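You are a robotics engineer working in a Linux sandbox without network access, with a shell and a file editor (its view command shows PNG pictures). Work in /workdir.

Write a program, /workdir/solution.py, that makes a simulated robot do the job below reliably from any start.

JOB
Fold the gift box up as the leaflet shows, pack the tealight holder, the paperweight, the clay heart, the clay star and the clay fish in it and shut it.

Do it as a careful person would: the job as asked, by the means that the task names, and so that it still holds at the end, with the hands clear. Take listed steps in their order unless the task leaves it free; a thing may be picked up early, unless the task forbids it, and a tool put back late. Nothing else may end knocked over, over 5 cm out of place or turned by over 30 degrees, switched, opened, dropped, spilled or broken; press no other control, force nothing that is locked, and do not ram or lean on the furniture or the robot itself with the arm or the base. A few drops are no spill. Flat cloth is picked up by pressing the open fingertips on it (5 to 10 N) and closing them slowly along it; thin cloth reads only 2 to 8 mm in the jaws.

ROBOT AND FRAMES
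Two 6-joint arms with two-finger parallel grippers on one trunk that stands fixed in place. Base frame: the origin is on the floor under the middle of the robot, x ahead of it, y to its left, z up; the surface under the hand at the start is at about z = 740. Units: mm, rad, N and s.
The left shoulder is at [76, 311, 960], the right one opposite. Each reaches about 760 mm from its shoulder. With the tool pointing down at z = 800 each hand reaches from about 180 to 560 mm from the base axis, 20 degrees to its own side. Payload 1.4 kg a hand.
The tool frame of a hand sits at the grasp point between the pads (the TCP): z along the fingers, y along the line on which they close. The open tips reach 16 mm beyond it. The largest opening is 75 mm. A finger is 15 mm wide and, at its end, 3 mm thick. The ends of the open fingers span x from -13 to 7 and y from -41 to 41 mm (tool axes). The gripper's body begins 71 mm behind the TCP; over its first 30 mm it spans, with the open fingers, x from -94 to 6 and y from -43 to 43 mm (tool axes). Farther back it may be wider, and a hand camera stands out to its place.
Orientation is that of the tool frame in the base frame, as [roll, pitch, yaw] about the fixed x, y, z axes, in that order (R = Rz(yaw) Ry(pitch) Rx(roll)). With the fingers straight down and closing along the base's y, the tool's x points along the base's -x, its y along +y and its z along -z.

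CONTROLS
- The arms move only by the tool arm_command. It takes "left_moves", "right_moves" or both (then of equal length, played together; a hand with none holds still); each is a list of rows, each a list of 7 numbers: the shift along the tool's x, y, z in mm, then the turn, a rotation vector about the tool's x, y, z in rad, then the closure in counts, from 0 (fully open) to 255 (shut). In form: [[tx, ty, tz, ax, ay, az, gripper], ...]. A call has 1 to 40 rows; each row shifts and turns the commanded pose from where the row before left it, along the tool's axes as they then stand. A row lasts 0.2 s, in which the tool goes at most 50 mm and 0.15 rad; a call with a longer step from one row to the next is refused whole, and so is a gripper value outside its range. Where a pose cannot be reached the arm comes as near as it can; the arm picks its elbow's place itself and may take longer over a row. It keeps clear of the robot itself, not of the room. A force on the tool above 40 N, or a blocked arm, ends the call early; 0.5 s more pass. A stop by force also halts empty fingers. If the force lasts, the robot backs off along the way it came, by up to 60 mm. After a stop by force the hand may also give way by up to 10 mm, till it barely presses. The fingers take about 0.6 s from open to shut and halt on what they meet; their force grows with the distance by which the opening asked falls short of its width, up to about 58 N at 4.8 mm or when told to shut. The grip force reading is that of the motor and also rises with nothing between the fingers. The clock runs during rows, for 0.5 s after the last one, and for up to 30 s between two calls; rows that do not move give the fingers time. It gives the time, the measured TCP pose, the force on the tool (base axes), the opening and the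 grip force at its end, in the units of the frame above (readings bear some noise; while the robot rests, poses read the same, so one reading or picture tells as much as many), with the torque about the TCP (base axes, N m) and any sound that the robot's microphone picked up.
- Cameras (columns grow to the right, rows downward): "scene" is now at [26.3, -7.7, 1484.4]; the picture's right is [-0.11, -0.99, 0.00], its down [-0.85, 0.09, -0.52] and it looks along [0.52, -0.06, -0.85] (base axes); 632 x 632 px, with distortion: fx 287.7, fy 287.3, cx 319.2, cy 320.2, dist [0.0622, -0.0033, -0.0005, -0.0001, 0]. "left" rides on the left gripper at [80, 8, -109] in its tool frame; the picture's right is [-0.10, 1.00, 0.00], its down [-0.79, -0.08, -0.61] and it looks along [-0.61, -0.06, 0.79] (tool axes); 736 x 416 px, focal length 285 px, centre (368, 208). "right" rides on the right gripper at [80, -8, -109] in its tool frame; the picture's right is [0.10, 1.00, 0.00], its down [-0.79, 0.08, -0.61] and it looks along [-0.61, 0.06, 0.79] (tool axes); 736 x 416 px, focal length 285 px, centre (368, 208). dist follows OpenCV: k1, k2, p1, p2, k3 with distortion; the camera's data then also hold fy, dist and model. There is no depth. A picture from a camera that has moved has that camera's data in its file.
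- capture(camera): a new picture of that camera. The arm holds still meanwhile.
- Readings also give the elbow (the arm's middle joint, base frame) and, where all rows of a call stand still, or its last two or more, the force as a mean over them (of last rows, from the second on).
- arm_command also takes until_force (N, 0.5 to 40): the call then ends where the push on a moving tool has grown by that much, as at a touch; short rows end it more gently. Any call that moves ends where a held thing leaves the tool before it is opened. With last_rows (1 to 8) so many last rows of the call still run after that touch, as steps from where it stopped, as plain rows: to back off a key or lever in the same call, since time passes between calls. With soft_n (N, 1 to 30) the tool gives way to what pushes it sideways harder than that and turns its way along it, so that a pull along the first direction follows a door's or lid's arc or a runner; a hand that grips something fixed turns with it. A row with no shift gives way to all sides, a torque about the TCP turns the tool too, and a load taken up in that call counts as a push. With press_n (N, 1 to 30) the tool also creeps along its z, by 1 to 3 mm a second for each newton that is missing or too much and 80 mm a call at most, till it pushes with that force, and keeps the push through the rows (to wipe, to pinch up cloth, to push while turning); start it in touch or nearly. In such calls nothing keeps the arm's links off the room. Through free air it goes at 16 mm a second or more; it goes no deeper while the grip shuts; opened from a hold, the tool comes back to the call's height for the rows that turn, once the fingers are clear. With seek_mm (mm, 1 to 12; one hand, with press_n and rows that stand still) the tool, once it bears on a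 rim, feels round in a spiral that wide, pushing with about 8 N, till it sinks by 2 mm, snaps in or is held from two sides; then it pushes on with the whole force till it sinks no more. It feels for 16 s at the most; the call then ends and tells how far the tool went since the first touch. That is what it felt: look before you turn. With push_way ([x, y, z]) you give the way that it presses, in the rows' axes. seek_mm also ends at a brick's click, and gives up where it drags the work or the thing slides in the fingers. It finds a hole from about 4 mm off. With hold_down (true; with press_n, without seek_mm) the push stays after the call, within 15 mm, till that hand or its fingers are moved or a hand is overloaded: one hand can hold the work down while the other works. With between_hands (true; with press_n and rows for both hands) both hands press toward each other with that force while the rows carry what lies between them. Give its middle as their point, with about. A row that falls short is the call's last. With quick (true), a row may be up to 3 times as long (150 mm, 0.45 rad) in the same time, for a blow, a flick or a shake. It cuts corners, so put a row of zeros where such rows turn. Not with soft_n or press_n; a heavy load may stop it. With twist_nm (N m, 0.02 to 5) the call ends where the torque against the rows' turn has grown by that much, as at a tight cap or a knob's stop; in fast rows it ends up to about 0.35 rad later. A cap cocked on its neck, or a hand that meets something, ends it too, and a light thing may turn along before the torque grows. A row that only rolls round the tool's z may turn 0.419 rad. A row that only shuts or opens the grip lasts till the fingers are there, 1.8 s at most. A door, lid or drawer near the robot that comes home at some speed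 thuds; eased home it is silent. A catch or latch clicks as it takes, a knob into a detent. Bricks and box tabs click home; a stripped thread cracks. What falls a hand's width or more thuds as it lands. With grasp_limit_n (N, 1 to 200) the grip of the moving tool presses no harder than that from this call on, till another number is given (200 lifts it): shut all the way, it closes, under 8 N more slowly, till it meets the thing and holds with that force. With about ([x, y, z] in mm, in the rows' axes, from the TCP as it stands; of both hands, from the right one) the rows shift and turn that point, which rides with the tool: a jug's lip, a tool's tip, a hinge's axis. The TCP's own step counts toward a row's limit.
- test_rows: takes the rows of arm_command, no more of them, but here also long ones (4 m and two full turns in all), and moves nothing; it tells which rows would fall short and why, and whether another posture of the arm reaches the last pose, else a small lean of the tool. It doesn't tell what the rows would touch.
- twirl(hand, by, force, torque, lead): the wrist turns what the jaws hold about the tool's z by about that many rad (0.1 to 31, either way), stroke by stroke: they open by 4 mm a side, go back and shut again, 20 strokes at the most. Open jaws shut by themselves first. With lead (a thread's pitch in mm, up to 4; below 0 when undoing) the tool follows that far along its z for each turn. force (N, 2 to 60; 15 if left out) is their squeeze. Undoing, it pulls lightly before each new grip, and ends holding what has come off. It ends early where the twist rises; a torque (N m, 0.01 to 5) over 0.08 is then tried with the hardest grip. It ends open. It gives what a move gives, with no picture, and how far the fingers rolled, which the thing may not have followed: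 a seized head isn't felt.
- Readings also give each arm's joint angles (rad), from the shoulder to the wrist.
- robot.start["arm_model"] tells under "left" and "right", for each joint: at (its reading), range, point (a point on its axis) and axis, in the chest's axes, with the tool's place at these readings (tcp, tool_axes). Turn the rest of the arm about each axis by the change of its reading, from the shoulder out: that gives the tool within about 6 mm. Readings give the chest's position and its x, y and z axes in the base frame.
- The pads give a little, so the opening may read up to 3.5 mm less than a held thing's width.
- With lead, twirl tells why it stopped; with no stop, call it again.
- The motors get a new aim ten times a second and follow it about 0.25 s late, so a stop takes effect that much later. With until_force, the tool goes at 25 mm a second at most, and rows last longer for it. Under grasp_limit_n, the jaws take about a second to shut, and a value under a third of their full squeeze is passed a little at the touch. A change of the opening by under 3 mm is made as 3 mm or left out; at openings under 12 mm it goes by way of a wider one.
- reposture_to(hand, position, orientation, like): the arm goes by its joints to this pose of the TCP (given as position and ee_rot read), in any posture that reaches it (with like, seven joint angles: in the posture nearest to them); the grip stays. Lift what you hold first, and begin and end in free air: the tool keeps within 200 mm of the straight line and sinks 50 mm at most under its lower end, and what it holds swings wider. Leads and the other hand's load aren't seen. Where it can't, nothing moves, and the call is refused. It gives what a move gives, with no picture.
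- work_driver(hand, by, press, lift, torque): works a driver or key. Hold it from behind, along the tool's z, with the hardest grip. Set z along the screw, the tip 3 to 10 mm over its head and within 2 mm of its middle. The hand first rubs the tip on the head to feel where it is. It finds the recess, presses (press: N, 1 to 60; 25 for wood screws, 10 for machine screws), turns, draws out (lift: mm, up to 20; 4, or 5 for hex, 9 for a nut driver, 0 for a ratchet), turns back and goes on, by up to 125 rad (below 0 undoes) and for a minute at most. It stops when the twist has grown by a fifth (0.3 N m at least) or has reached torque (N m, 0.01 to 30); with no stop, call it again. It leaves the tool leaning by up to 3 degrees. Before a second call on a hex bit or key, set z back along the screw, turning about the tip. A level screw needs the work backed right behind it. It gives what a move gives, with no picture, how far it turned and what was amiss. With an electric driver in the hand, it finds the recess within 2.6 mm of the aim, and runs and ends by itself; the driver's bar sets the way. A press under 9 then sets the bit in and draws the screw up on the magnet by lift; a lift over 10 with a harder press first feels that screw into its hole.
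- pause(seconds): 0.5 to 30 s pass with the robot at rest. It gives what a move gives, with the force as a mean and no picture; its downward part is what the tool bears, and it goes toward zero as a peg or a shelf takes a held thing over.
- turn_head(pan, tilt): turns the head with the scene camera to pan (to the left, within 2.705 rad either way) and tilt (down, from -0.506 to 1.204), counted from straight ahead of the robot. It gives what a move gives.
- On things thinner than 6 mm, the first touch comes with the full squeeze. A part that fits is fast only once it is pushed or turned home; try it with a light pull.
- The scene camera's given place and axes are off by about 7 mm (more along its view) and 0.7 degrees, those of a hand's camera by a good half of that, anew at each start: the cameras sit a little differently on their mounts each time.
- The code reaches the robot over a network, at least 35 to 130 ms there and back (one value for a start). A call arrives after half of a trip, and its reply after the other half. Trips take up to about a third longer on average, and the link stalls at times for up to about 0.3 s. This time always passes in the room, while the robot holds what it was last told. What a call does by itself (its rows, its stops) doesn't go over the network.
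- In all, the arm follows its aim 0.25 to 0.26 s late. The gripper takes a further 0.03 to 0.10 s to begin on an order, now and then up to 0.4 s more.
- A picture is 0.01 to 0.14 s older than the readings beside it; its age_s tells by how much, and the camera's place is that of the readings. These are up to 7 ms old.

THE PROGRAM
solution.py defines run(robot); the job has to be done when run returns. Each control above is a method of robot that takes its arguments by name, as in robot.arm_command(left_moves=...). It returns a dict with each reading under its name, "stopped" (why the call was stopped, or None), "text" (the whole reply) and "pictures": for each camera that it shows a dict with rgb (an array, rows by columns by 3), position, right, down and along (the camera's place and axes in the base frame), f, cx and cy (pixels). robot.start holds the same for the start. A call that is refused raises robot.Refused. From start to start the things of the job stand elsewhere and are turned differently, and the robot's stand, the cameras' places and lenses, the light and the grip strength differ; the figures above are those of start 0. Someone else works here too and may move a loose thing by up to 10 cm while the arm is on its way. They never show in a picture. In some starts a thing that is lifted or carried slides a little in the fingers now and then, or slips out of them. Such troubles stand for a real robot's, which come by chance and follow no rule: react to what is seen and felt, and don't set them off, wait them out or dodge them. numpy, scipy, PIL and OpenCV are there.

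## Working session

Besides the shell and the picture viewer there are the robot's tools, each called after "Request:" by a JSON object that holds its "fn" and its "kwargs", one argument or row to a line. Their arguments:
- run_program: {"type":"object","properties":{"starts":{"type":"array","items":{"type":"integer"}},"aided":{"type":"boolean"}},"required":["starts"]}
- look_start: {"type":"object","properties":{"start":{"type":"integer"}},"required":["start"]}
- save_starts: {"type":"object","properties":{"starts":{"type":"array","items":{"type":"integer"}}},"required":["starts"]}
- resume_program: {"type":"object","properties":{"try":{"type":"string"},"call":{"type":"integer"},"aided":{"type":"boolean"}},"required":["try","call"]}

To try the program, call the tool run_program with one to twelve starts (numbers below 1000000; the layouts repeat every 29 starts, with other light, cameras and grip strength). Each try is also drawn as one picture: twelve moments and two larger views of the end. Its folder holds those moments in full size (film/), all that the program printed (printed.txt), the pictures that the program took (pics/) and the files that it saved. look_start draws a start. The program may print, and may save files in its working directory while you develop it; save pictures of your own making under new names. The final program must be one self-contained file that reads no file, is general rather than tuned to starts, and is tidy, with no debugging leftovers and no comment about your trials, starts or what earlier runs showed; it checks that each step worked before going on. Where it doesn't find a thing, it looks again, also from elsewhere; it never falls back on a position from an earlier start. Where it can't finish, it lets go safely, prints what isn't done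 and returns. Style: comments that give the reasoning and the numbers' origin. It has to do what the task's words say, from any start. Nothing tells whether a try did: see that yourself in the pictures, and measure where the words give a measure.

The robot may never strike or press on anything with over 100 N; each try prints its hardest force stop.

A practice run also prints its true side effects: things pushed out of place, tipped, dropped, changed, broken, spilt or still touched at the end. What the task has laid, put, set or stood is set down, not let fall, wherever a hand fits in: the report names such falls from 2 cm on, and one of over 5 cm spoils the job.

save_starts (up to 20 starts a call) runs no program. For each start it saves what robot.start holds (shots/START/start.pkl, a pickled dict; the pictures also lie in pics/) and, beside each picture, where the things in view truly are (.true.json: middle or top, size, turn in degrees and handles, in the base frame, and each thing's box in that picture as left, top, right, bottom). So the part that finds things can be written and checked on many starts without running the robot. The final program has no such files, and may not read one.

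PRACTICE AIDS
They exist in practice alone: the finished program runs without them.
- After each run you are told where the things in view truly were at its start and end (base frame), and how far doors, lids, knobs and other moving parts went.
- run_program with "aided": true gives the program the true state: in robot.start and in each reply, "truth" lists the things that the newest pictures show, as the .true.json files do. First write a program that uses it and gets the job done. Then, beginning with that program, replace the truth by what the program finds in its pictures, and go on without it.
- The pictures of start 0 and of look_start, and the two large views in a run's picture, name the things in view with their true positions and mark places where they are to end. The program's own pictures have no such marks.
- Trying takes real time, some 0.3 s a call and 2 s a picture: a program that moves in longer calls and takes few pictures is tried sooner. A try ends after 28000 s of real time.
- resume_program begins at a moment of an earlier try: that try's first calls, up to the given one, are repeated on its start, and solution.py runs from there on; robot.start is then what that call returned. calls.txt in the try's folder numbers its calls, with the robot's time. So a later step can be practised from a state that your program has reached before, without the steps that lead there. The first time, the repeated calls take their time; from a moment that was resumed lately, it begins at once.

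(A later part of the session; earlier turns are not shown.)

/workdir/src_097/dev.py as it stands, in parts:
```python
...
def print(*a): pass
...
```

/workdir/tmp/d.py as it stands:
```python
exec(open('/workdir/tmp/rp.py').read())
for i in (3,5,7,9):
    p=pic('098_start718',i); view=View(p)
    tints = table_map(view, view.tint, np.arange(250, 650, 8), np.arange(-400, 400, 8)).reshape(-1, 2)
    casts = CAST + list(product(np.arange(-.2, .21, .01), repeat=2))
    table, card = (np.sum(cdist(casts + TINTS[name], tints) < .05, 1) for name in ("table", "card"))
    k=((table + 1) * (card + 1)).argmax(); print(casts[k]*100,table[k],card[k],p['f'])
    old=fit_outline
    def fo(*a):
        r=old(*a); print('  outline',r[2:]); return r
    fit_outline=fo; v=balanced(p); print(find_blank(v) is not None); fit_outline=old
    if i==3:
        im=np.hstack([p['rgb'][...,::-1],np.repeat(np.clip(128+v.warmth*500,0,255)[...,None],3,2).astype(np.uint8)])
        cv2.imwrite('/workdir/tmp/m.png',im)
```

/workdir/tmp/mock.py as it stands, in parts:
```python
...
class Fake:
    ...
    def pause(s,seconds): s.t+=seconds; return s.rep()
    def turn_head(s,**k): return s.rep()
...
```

View /workdir/tmp/m.png

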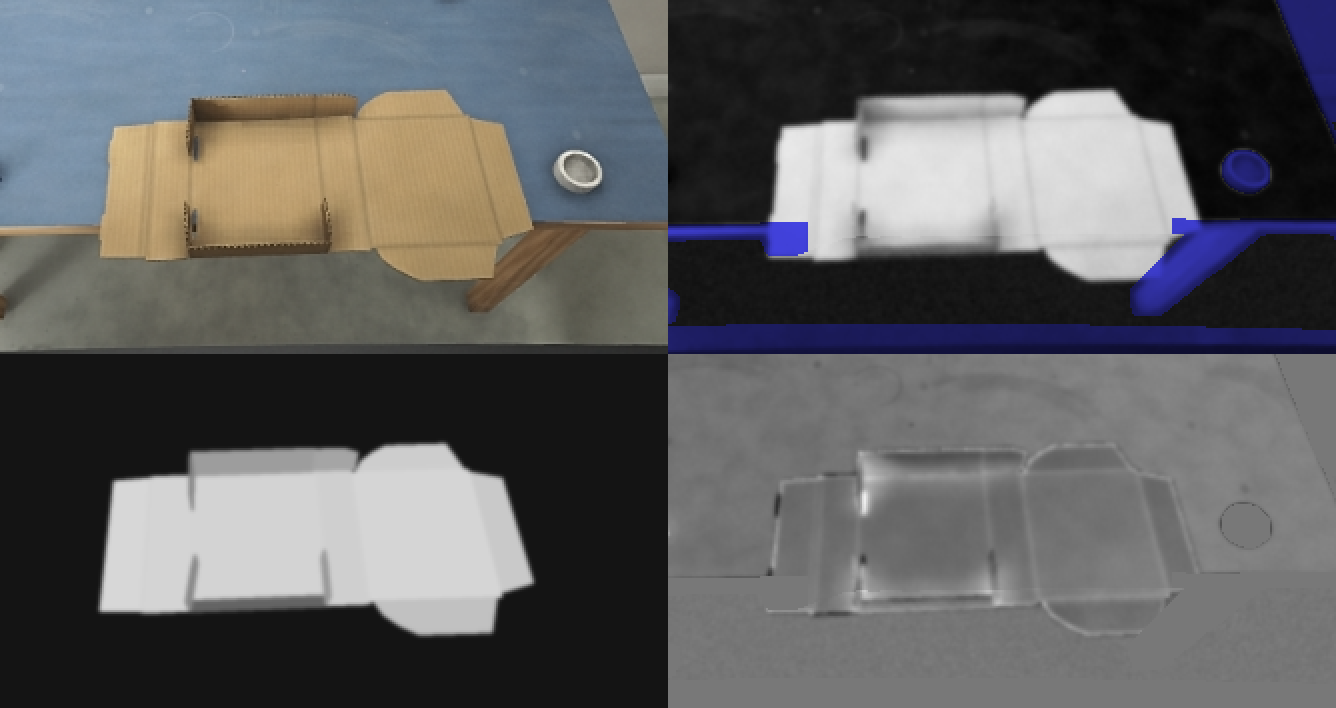

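View /workdir/runs/098_start714/film.png

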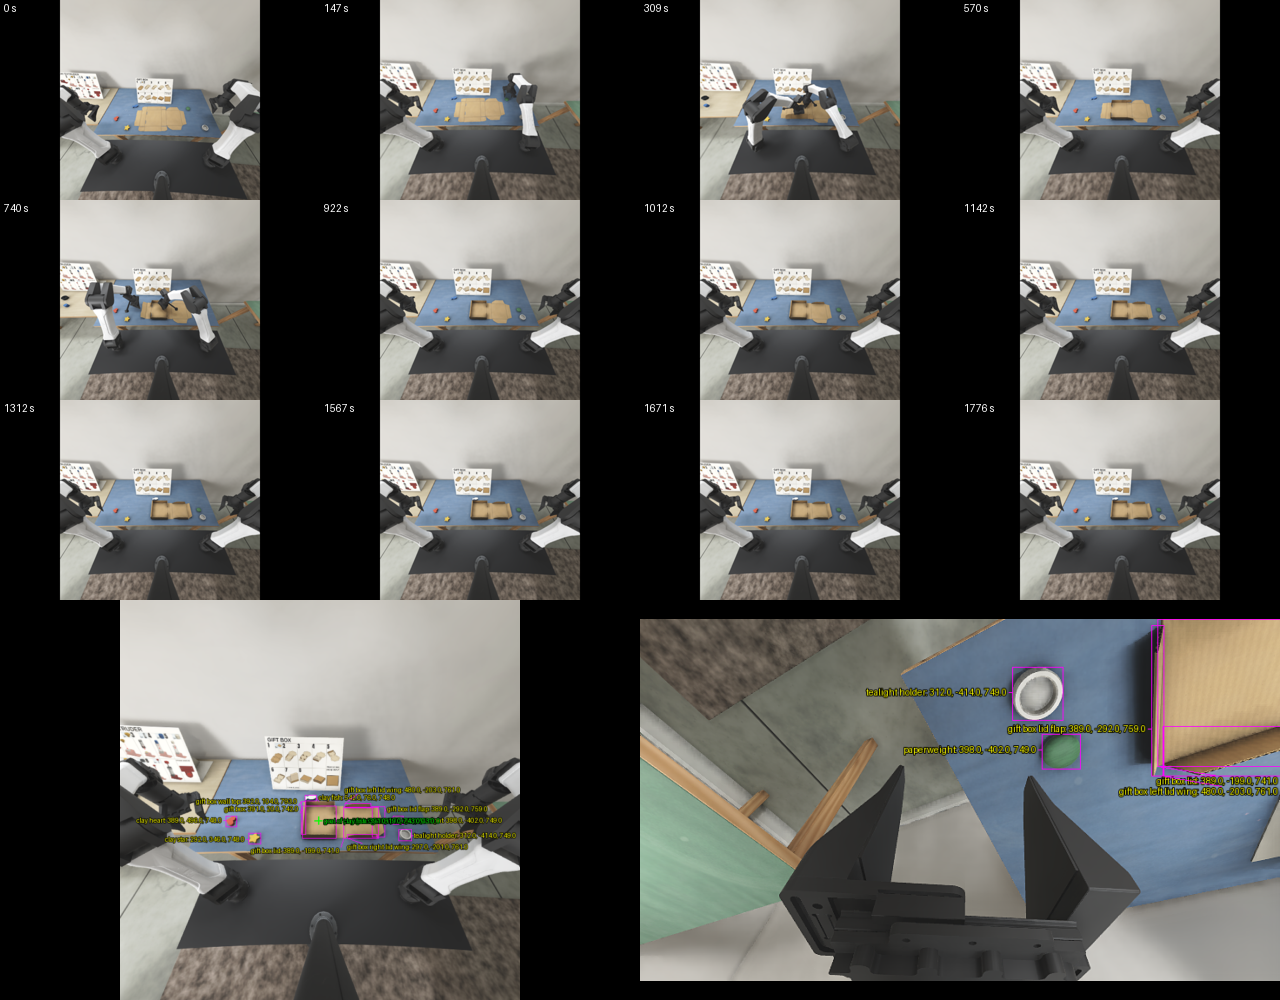

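```bash
cd /workdir; sed -i 's/for i in (3,5,7,9)/for i in (4,6,8,10)/; s/if i==3/if i==4/' tmp/d.py; python tmp/d.py; ls runs/098_start714/pics | grep png | tail -112 | head -16 | tr '\n' ' '; python - <<'E'
import cv2,numpy as np
d='/workdir/runs/098_start714/pics/'
import glob
fs=sorted(glob.glob(d+'5[0-3]*left.png'))
print(fs)
a=[cv2.resize(cv2.imread(d+f'{i}_scene.png')[270:390,230:442],(736,416),interpolation=cv2.INTER_CUBIC) for i in (484,498)]
b=[cv2.imread(f) for f in fs[2:6]]
T=a+b
while len(T)%2: T.append(T[0]*0)
cv2.imwrite('/workdir/tmp/m2.png',np.vstack([np.hstack(T[i:i+2]) for i in range(0,len(T),2)]))
E
```

```text
[-0.5 -3.7] 4871 0 304.0
  outline (0, 9.0)
False
[-0.5 -3.7] 4851 0 304.0
  outline (0, 9.0)
False
[-0.5 -3.7] 4849 0 304.0
  outline (0, 9.0)
False
[-1.5 -3.7] 4834 0 304.0
  outline (0, 9.0)
False
487_left.png 498_scene.png 501_right.png 504_right.png 507_right.png 510_right.png 513_right.png 517_left.png 520_left.png 523_left.png 526_left.png 530_left.png 532_scene.png 535_right.png 539_right.png 542_right.png ['/workdir/runs/098_start714/pics/517_left.png', '/workdir/runs/098_start714/pics/520_left.png', '/workdir/runs/098_start714/pics/523_left.png', '/workdir/runs/098_start714/pics/526_left.png', '/workdir/runs/098_start714/pics/530_left.png']
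```

View /workdir/tmp/m.png

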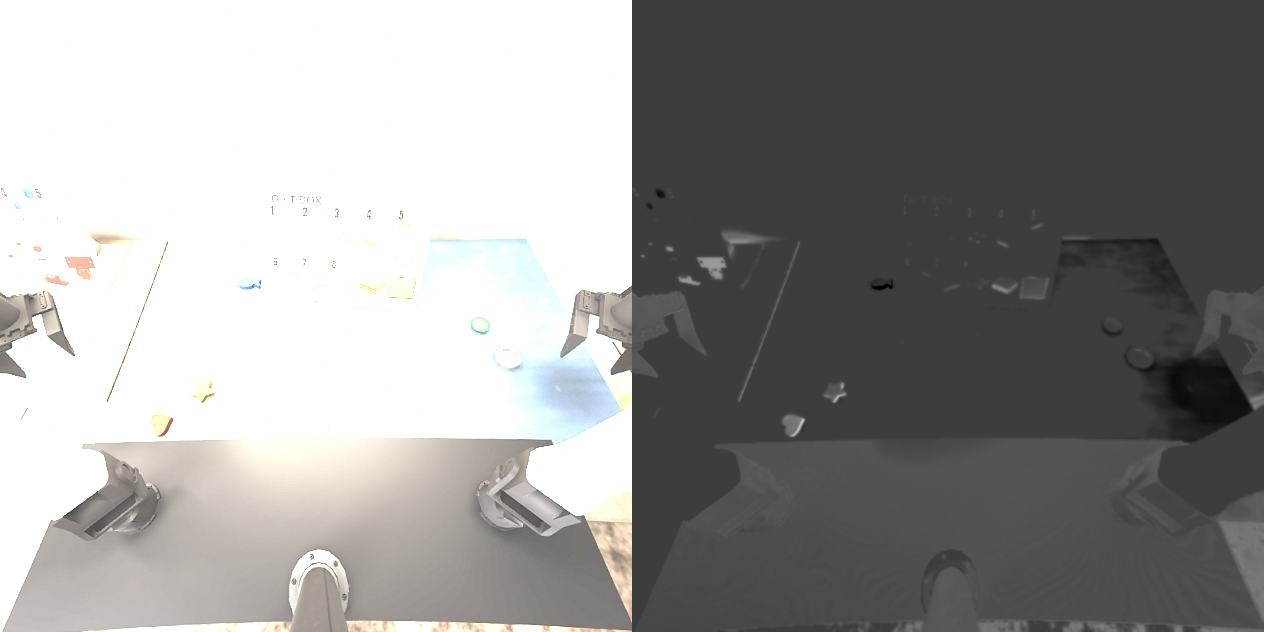

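View /workdir/tmp/m2.png

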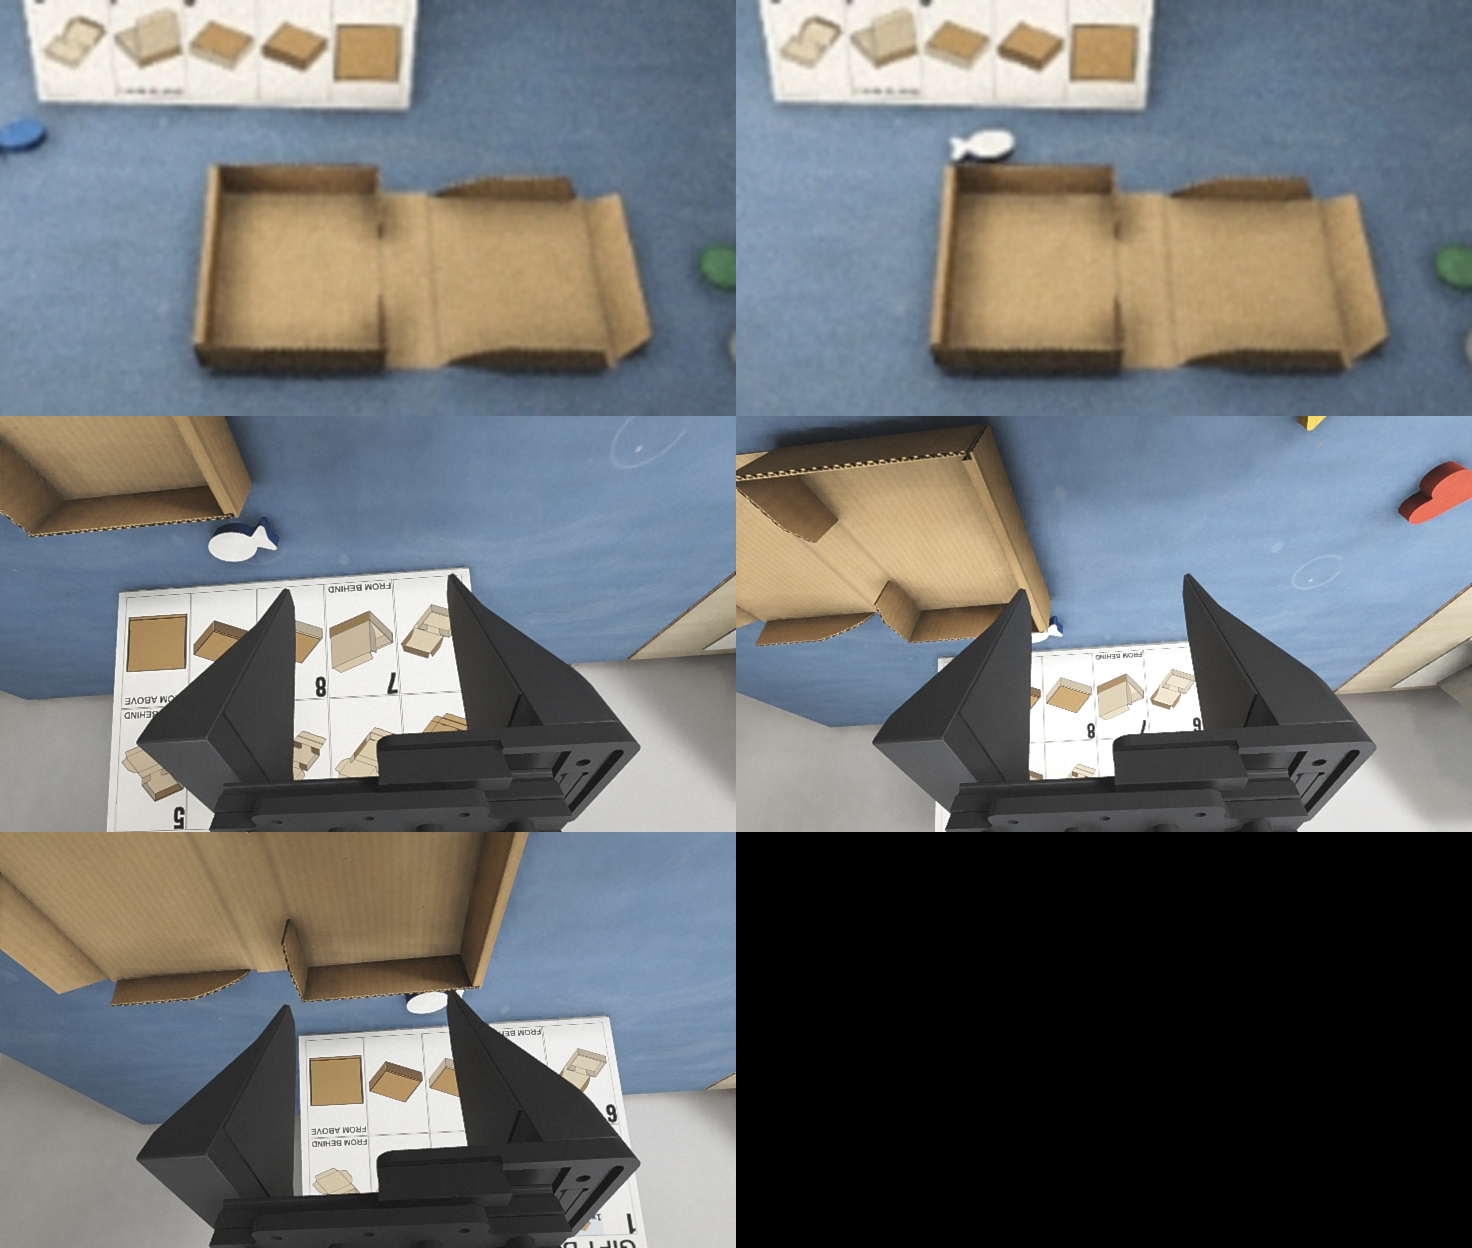

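```bash
cd /workdir; python - <<'E'
import cv2,numpy as np,glob
d='/workdir/runs/098_start718/pics/'
a=np.hstack([cv2.resize(cv2.imread(d+f'{i:03d}_scene.png'),(368,368),interpolation=cv2.INTER_AREA) for i in (0,6,8,10)])
b=np.hstack([cv2.imread(d+f'000_{c}.png') for c in('left','right')])
cv2.imwrite('/workdir/tmp/m.png',np.vstack([a,b]))
# how bright are the first scene pictures elsewhere
S={}
for f in glob.glob('/workdir/runs/*/pics/000_scene.png')+glob.glob('/workdir/shots/*/pics/*scene.png'):
    k=int(f.split('/pics')[0].split('start')[-1].split('/')[-1])
    if k in S: continue
    im=cv2.imread(f); S[k]=[(im[250:400,200:450].min(2)>=250).mean(), im.mean()]
    for c in('left','right'):
        g=cv2.imread(f.replace('scene',c)); S[k].append(g.mean() if g is not None else -1)
print(len(S)); 
for k in sorted(S,key=lambda k:-S[k][1])[:8]+sorted(S,key=lambda k:S[k][1])[:4]: print(k,k%29,np.round(S[k],2))
print('layout 22',[(k,round(S[k][1])) for k in S if k%29==22])
E
cat runs/098_start718/calls.txt
```

```text
187
718 22 [  0.89 229.05 145.61 134.04]
364 16 [  0.22 185.39 131.76 126.65]
16 16 [1.4000e-01 1.7161e+02 1.4517e+02 1.2159e+02]
6 6 [  0.18 165.97 134.61 128.76]
7 7 [  0.   160.55 133.15 128.12]
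312 22 [4.0000e-02 1.6010e+02 1.3926e+02 1.3858e+02]
306 16 [6.0000e-02 1.5875e+02 1.4097e+02 1.1367e+02]
413 7 [9.0000e-02 1.5862e+02 1.4674e+02 1.5592e+02]
345 26 [  0.    96.63 139.67 129.87]
421 15 [  0.   109.5  137.73 163.22]
337 18 [  0.   111.3  127.15 137.72]
18 18 [  0.   112.89 148.21 148.73]
layout 22 [(718, 229), (428, 147), (22, 139), (370, 129), (312, 160), (5010, 132), (6025, 126)]
1 4.1 s arm_command
2 5.2 s turn_head
3 5.3 s capture
4 7.1 s turn_head
5 7.2 s capture
6 9.1 s turn_head
7 9.2 s capture
8 11.3 s turn_head
9 11.3 s capture
```

View /workdir/tmp/m.png

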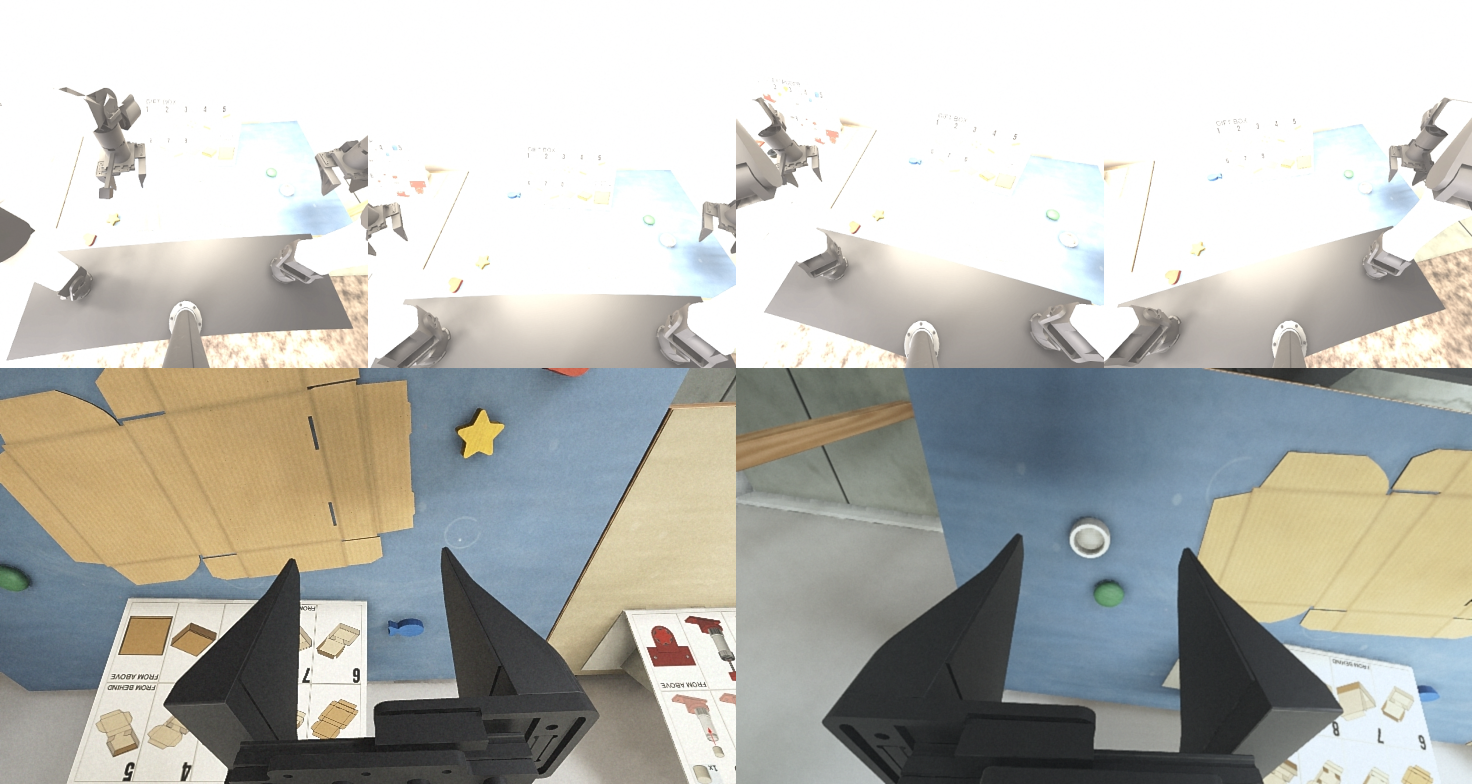

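View /workdir/runs/098_start718/film.png

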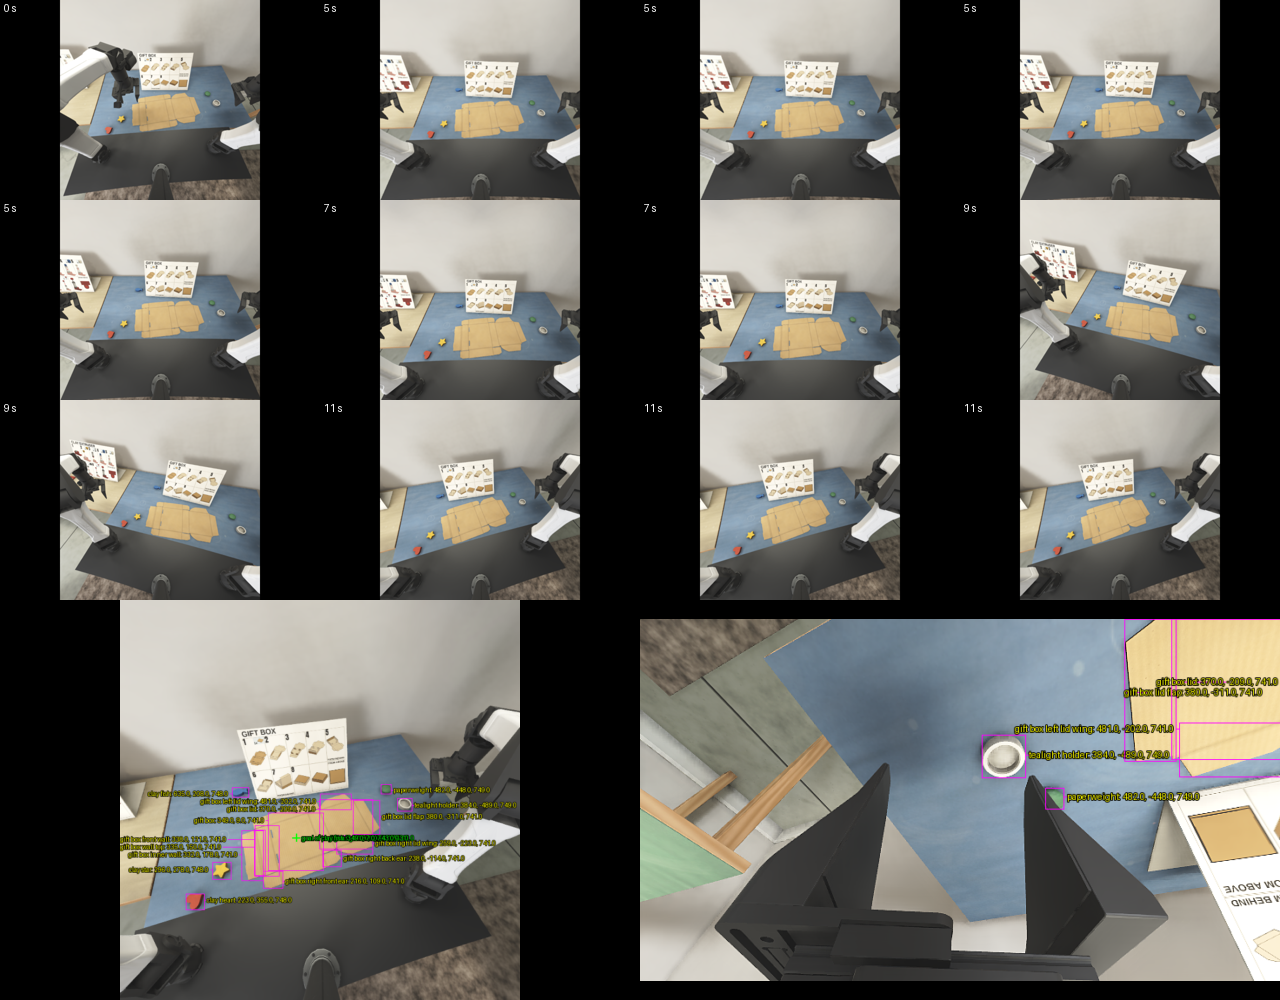

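```bash
cd /workdir; cat > solution.py <<'E'
def run(robot):
    def shot(tag):
        rgb = robot.capture(camera="scene")["pictures"]["scene"]["rgb"]
        print(tag, round(rgb.mean()), round((rgb.min(2) >= 250).mean(), 2))
    shot("first")
    robot.turn_head(pan=0, tilt=1.0); shot("ahead")
    robot.pause(seconds=30); shot("after 30 s")
    robot.turn_head(pan=0, tilt=-.4); shot("wall"); robot.pause(seconds=5); shot("wall 5 s")
    robot.turn_head(pan=0, tilt=1.0); shot("ahead")
    robot.turn_head(pan=2.5, tilt=1.2); shot("behind"); robot.pause(seconds=5); shot("behind 5 s")
    robot.turn_head(pan=0, tilt=1.0); shot("ahead")
    robot.turn_head(pan=0, tilt=.3); shot("high")
E
```

```text
(no output)
```

Request:
{"fn": "run_program", "kwargs": {
  "starts": [718],
  "aided": true
}}

```text
start 718: the program ran to its end; ended at 55 s after 19 calls; force stops 0; side effects: none; picture: runs/099_start718/film.png
truly, at the start (base frame, mm): gift box middle [349.0, 9.0, 741.0], turned -174.0 degrees; tealight holder middle [384.0, -489.0, 749.0], turned 94.0 degrees; gift box inside top [349.0, 7.0, 743.0], turned -174.0 degrees; paperweight middle [482.0, -448.0, 749.0], turned 83.0 degrees; clay heart middle [223.0, 355.0, 748.0], turned 31.0 degrees; clay star middle [296.0, 278.0, 748.0], turned 166.0 degrees; clay fish middle [635.0, 208.0, 748.0], turned -89.0 degrees; gift box wall top middle [335.0, 150.0, 741.0], turned to -0.0 degrees (shut 90.0, open 0.0); gift box inner wall middle [332.0, 178.0, 741.0], turned to -0.0 degrees (shut 90.0, open 0.0); gift box front wall middle [338.0, 121.0, 741.0], turned to -0.0 degrees (shut 90.0, open 0.0); gift box right front ear middle [216.0, 109.0, 741.0], turned to -0.0 degrees (shut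 90.0, open 0.0); gift box left front ear middle [459.0, 133.0, 741.0], turned to -0.0 degrees (shut 90.0, open 0.0); gift box right side middle [227.0, -3.0, 741.0], turned to 0.0 degrees (shut 90.0, open 0.0); gift box lid flap middle [380.0, -311.0, 741.0], turned to 0.0 degrees (shut 90.0, open 0.0); gift box left side middle [470.0, 21.0, 741.0], turned to 0.0 degrees (shut 90.0, open 0.0); gift box right lid wing middle [259.0, -223.0, 741.0], turned to 0.0 degrees (shut 90.0, open 0.0)
truly, at the end (base frame, mm): gift box middle [349.0, 9.0, 741.0], turned -174.0 degrees; tealight holder middle [384.0, -489.0, 749.0], turned 94.0 degrees; gift box inside top [349.0, 7.0, 743.0], turned -174.0 degrees; paperweight middle [482.0, -448.0, 749.0], turned 83.0 degrees; clay heart middle [223.0, 355.0, 748.0], turned 31.0 degrees; clay star middle [296.0, 278.0, 748.0], turned 166.0 degrees; clay fish middle [635.0, 208.0, 748.0], turned -89.0 degrees; gift box wall top middle [335.0, 150.0, 741.0], turned to -0.0 degrees (shut 90.0, open 0.0); gift box inner wall middle [332.0, 178.0, 741.0], turned to -0.0 degrees (shut 90.0, open 0.0); gift box front wall middle [338.0, 121.0, 741.0], turned to -0.0 degrees (shut 90.0, open 0.0); gift box right front ear middle [216.0, 109.0, 741.0], turned to -0.0 degrees (shut 90.0, open 0.0); gift box left front ear middle [459.0, 133.0, 741.0], turned to -0.0 degrees (shut 90.0, open 0.0); gift box right side middle [227.0, -3.0, 741.0], turned to 0.0 degrees (shut 90.0, open 0.0); gift box lid flap middle [380.0, -311.0, 741.0], turned to 0.0 degrees (shut 90.0, open 0.0); gift box left side middle [470.0, 21.0, 741.0], turned to 0.0 degrees (shut 90.0, open 0.0); gift box right lid wing middle [259.0, -223.0, 741.0], turned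 to 0.0 degrees (shut 90.0, open 0.0)
truly, parts that move: gift box wall top turns from 90 (shut) to 0 (open) degrees: -0 at the start, -0 to -0 on the way, -0 at the end; gift box inner wall turns from 90 (shut) to 0 (open) degrees: -0 at the start, -0 to -0 on the way, -0 at the end; gift box front wall turns from 90 (shut) to 0 (open) degrees: -0 at the start, -0 to -0 on the way, -0 at the end; gift box right front ear turns from 90 (shut) to 0 (open) degrees: -0 at the start, -0 to -0 on the way, -0 at the end; gift box left front ear turns from 90 (shut) to 0 (open) degrees: -0 at the start, -0 to -0 on the way, -0 at the end; gift box right side turns from 90 (shut) to 0 (open) degrees: 0 at the start, 0 to 0 on the way, 0 at the end; gift box lid flap turns from 90 (shut) to 0 (open) degrees: 0 at the start, 0 to 0 on the way, 0 at the end; gift box left side turns from 90 (shut) to 0 (open) degrees: 0 at the start, 0 to 0 on the way, 0 at the end
first 229 0.63
ahead 228 0.65
after 30 s 228 0.65
wall 255 1.0
wall 5 s 255 1.0
ahead 228 0.65
behind 228 0.47
behind 5 s 228 0.47
ahead 228 0.65
high 251 0.93
```

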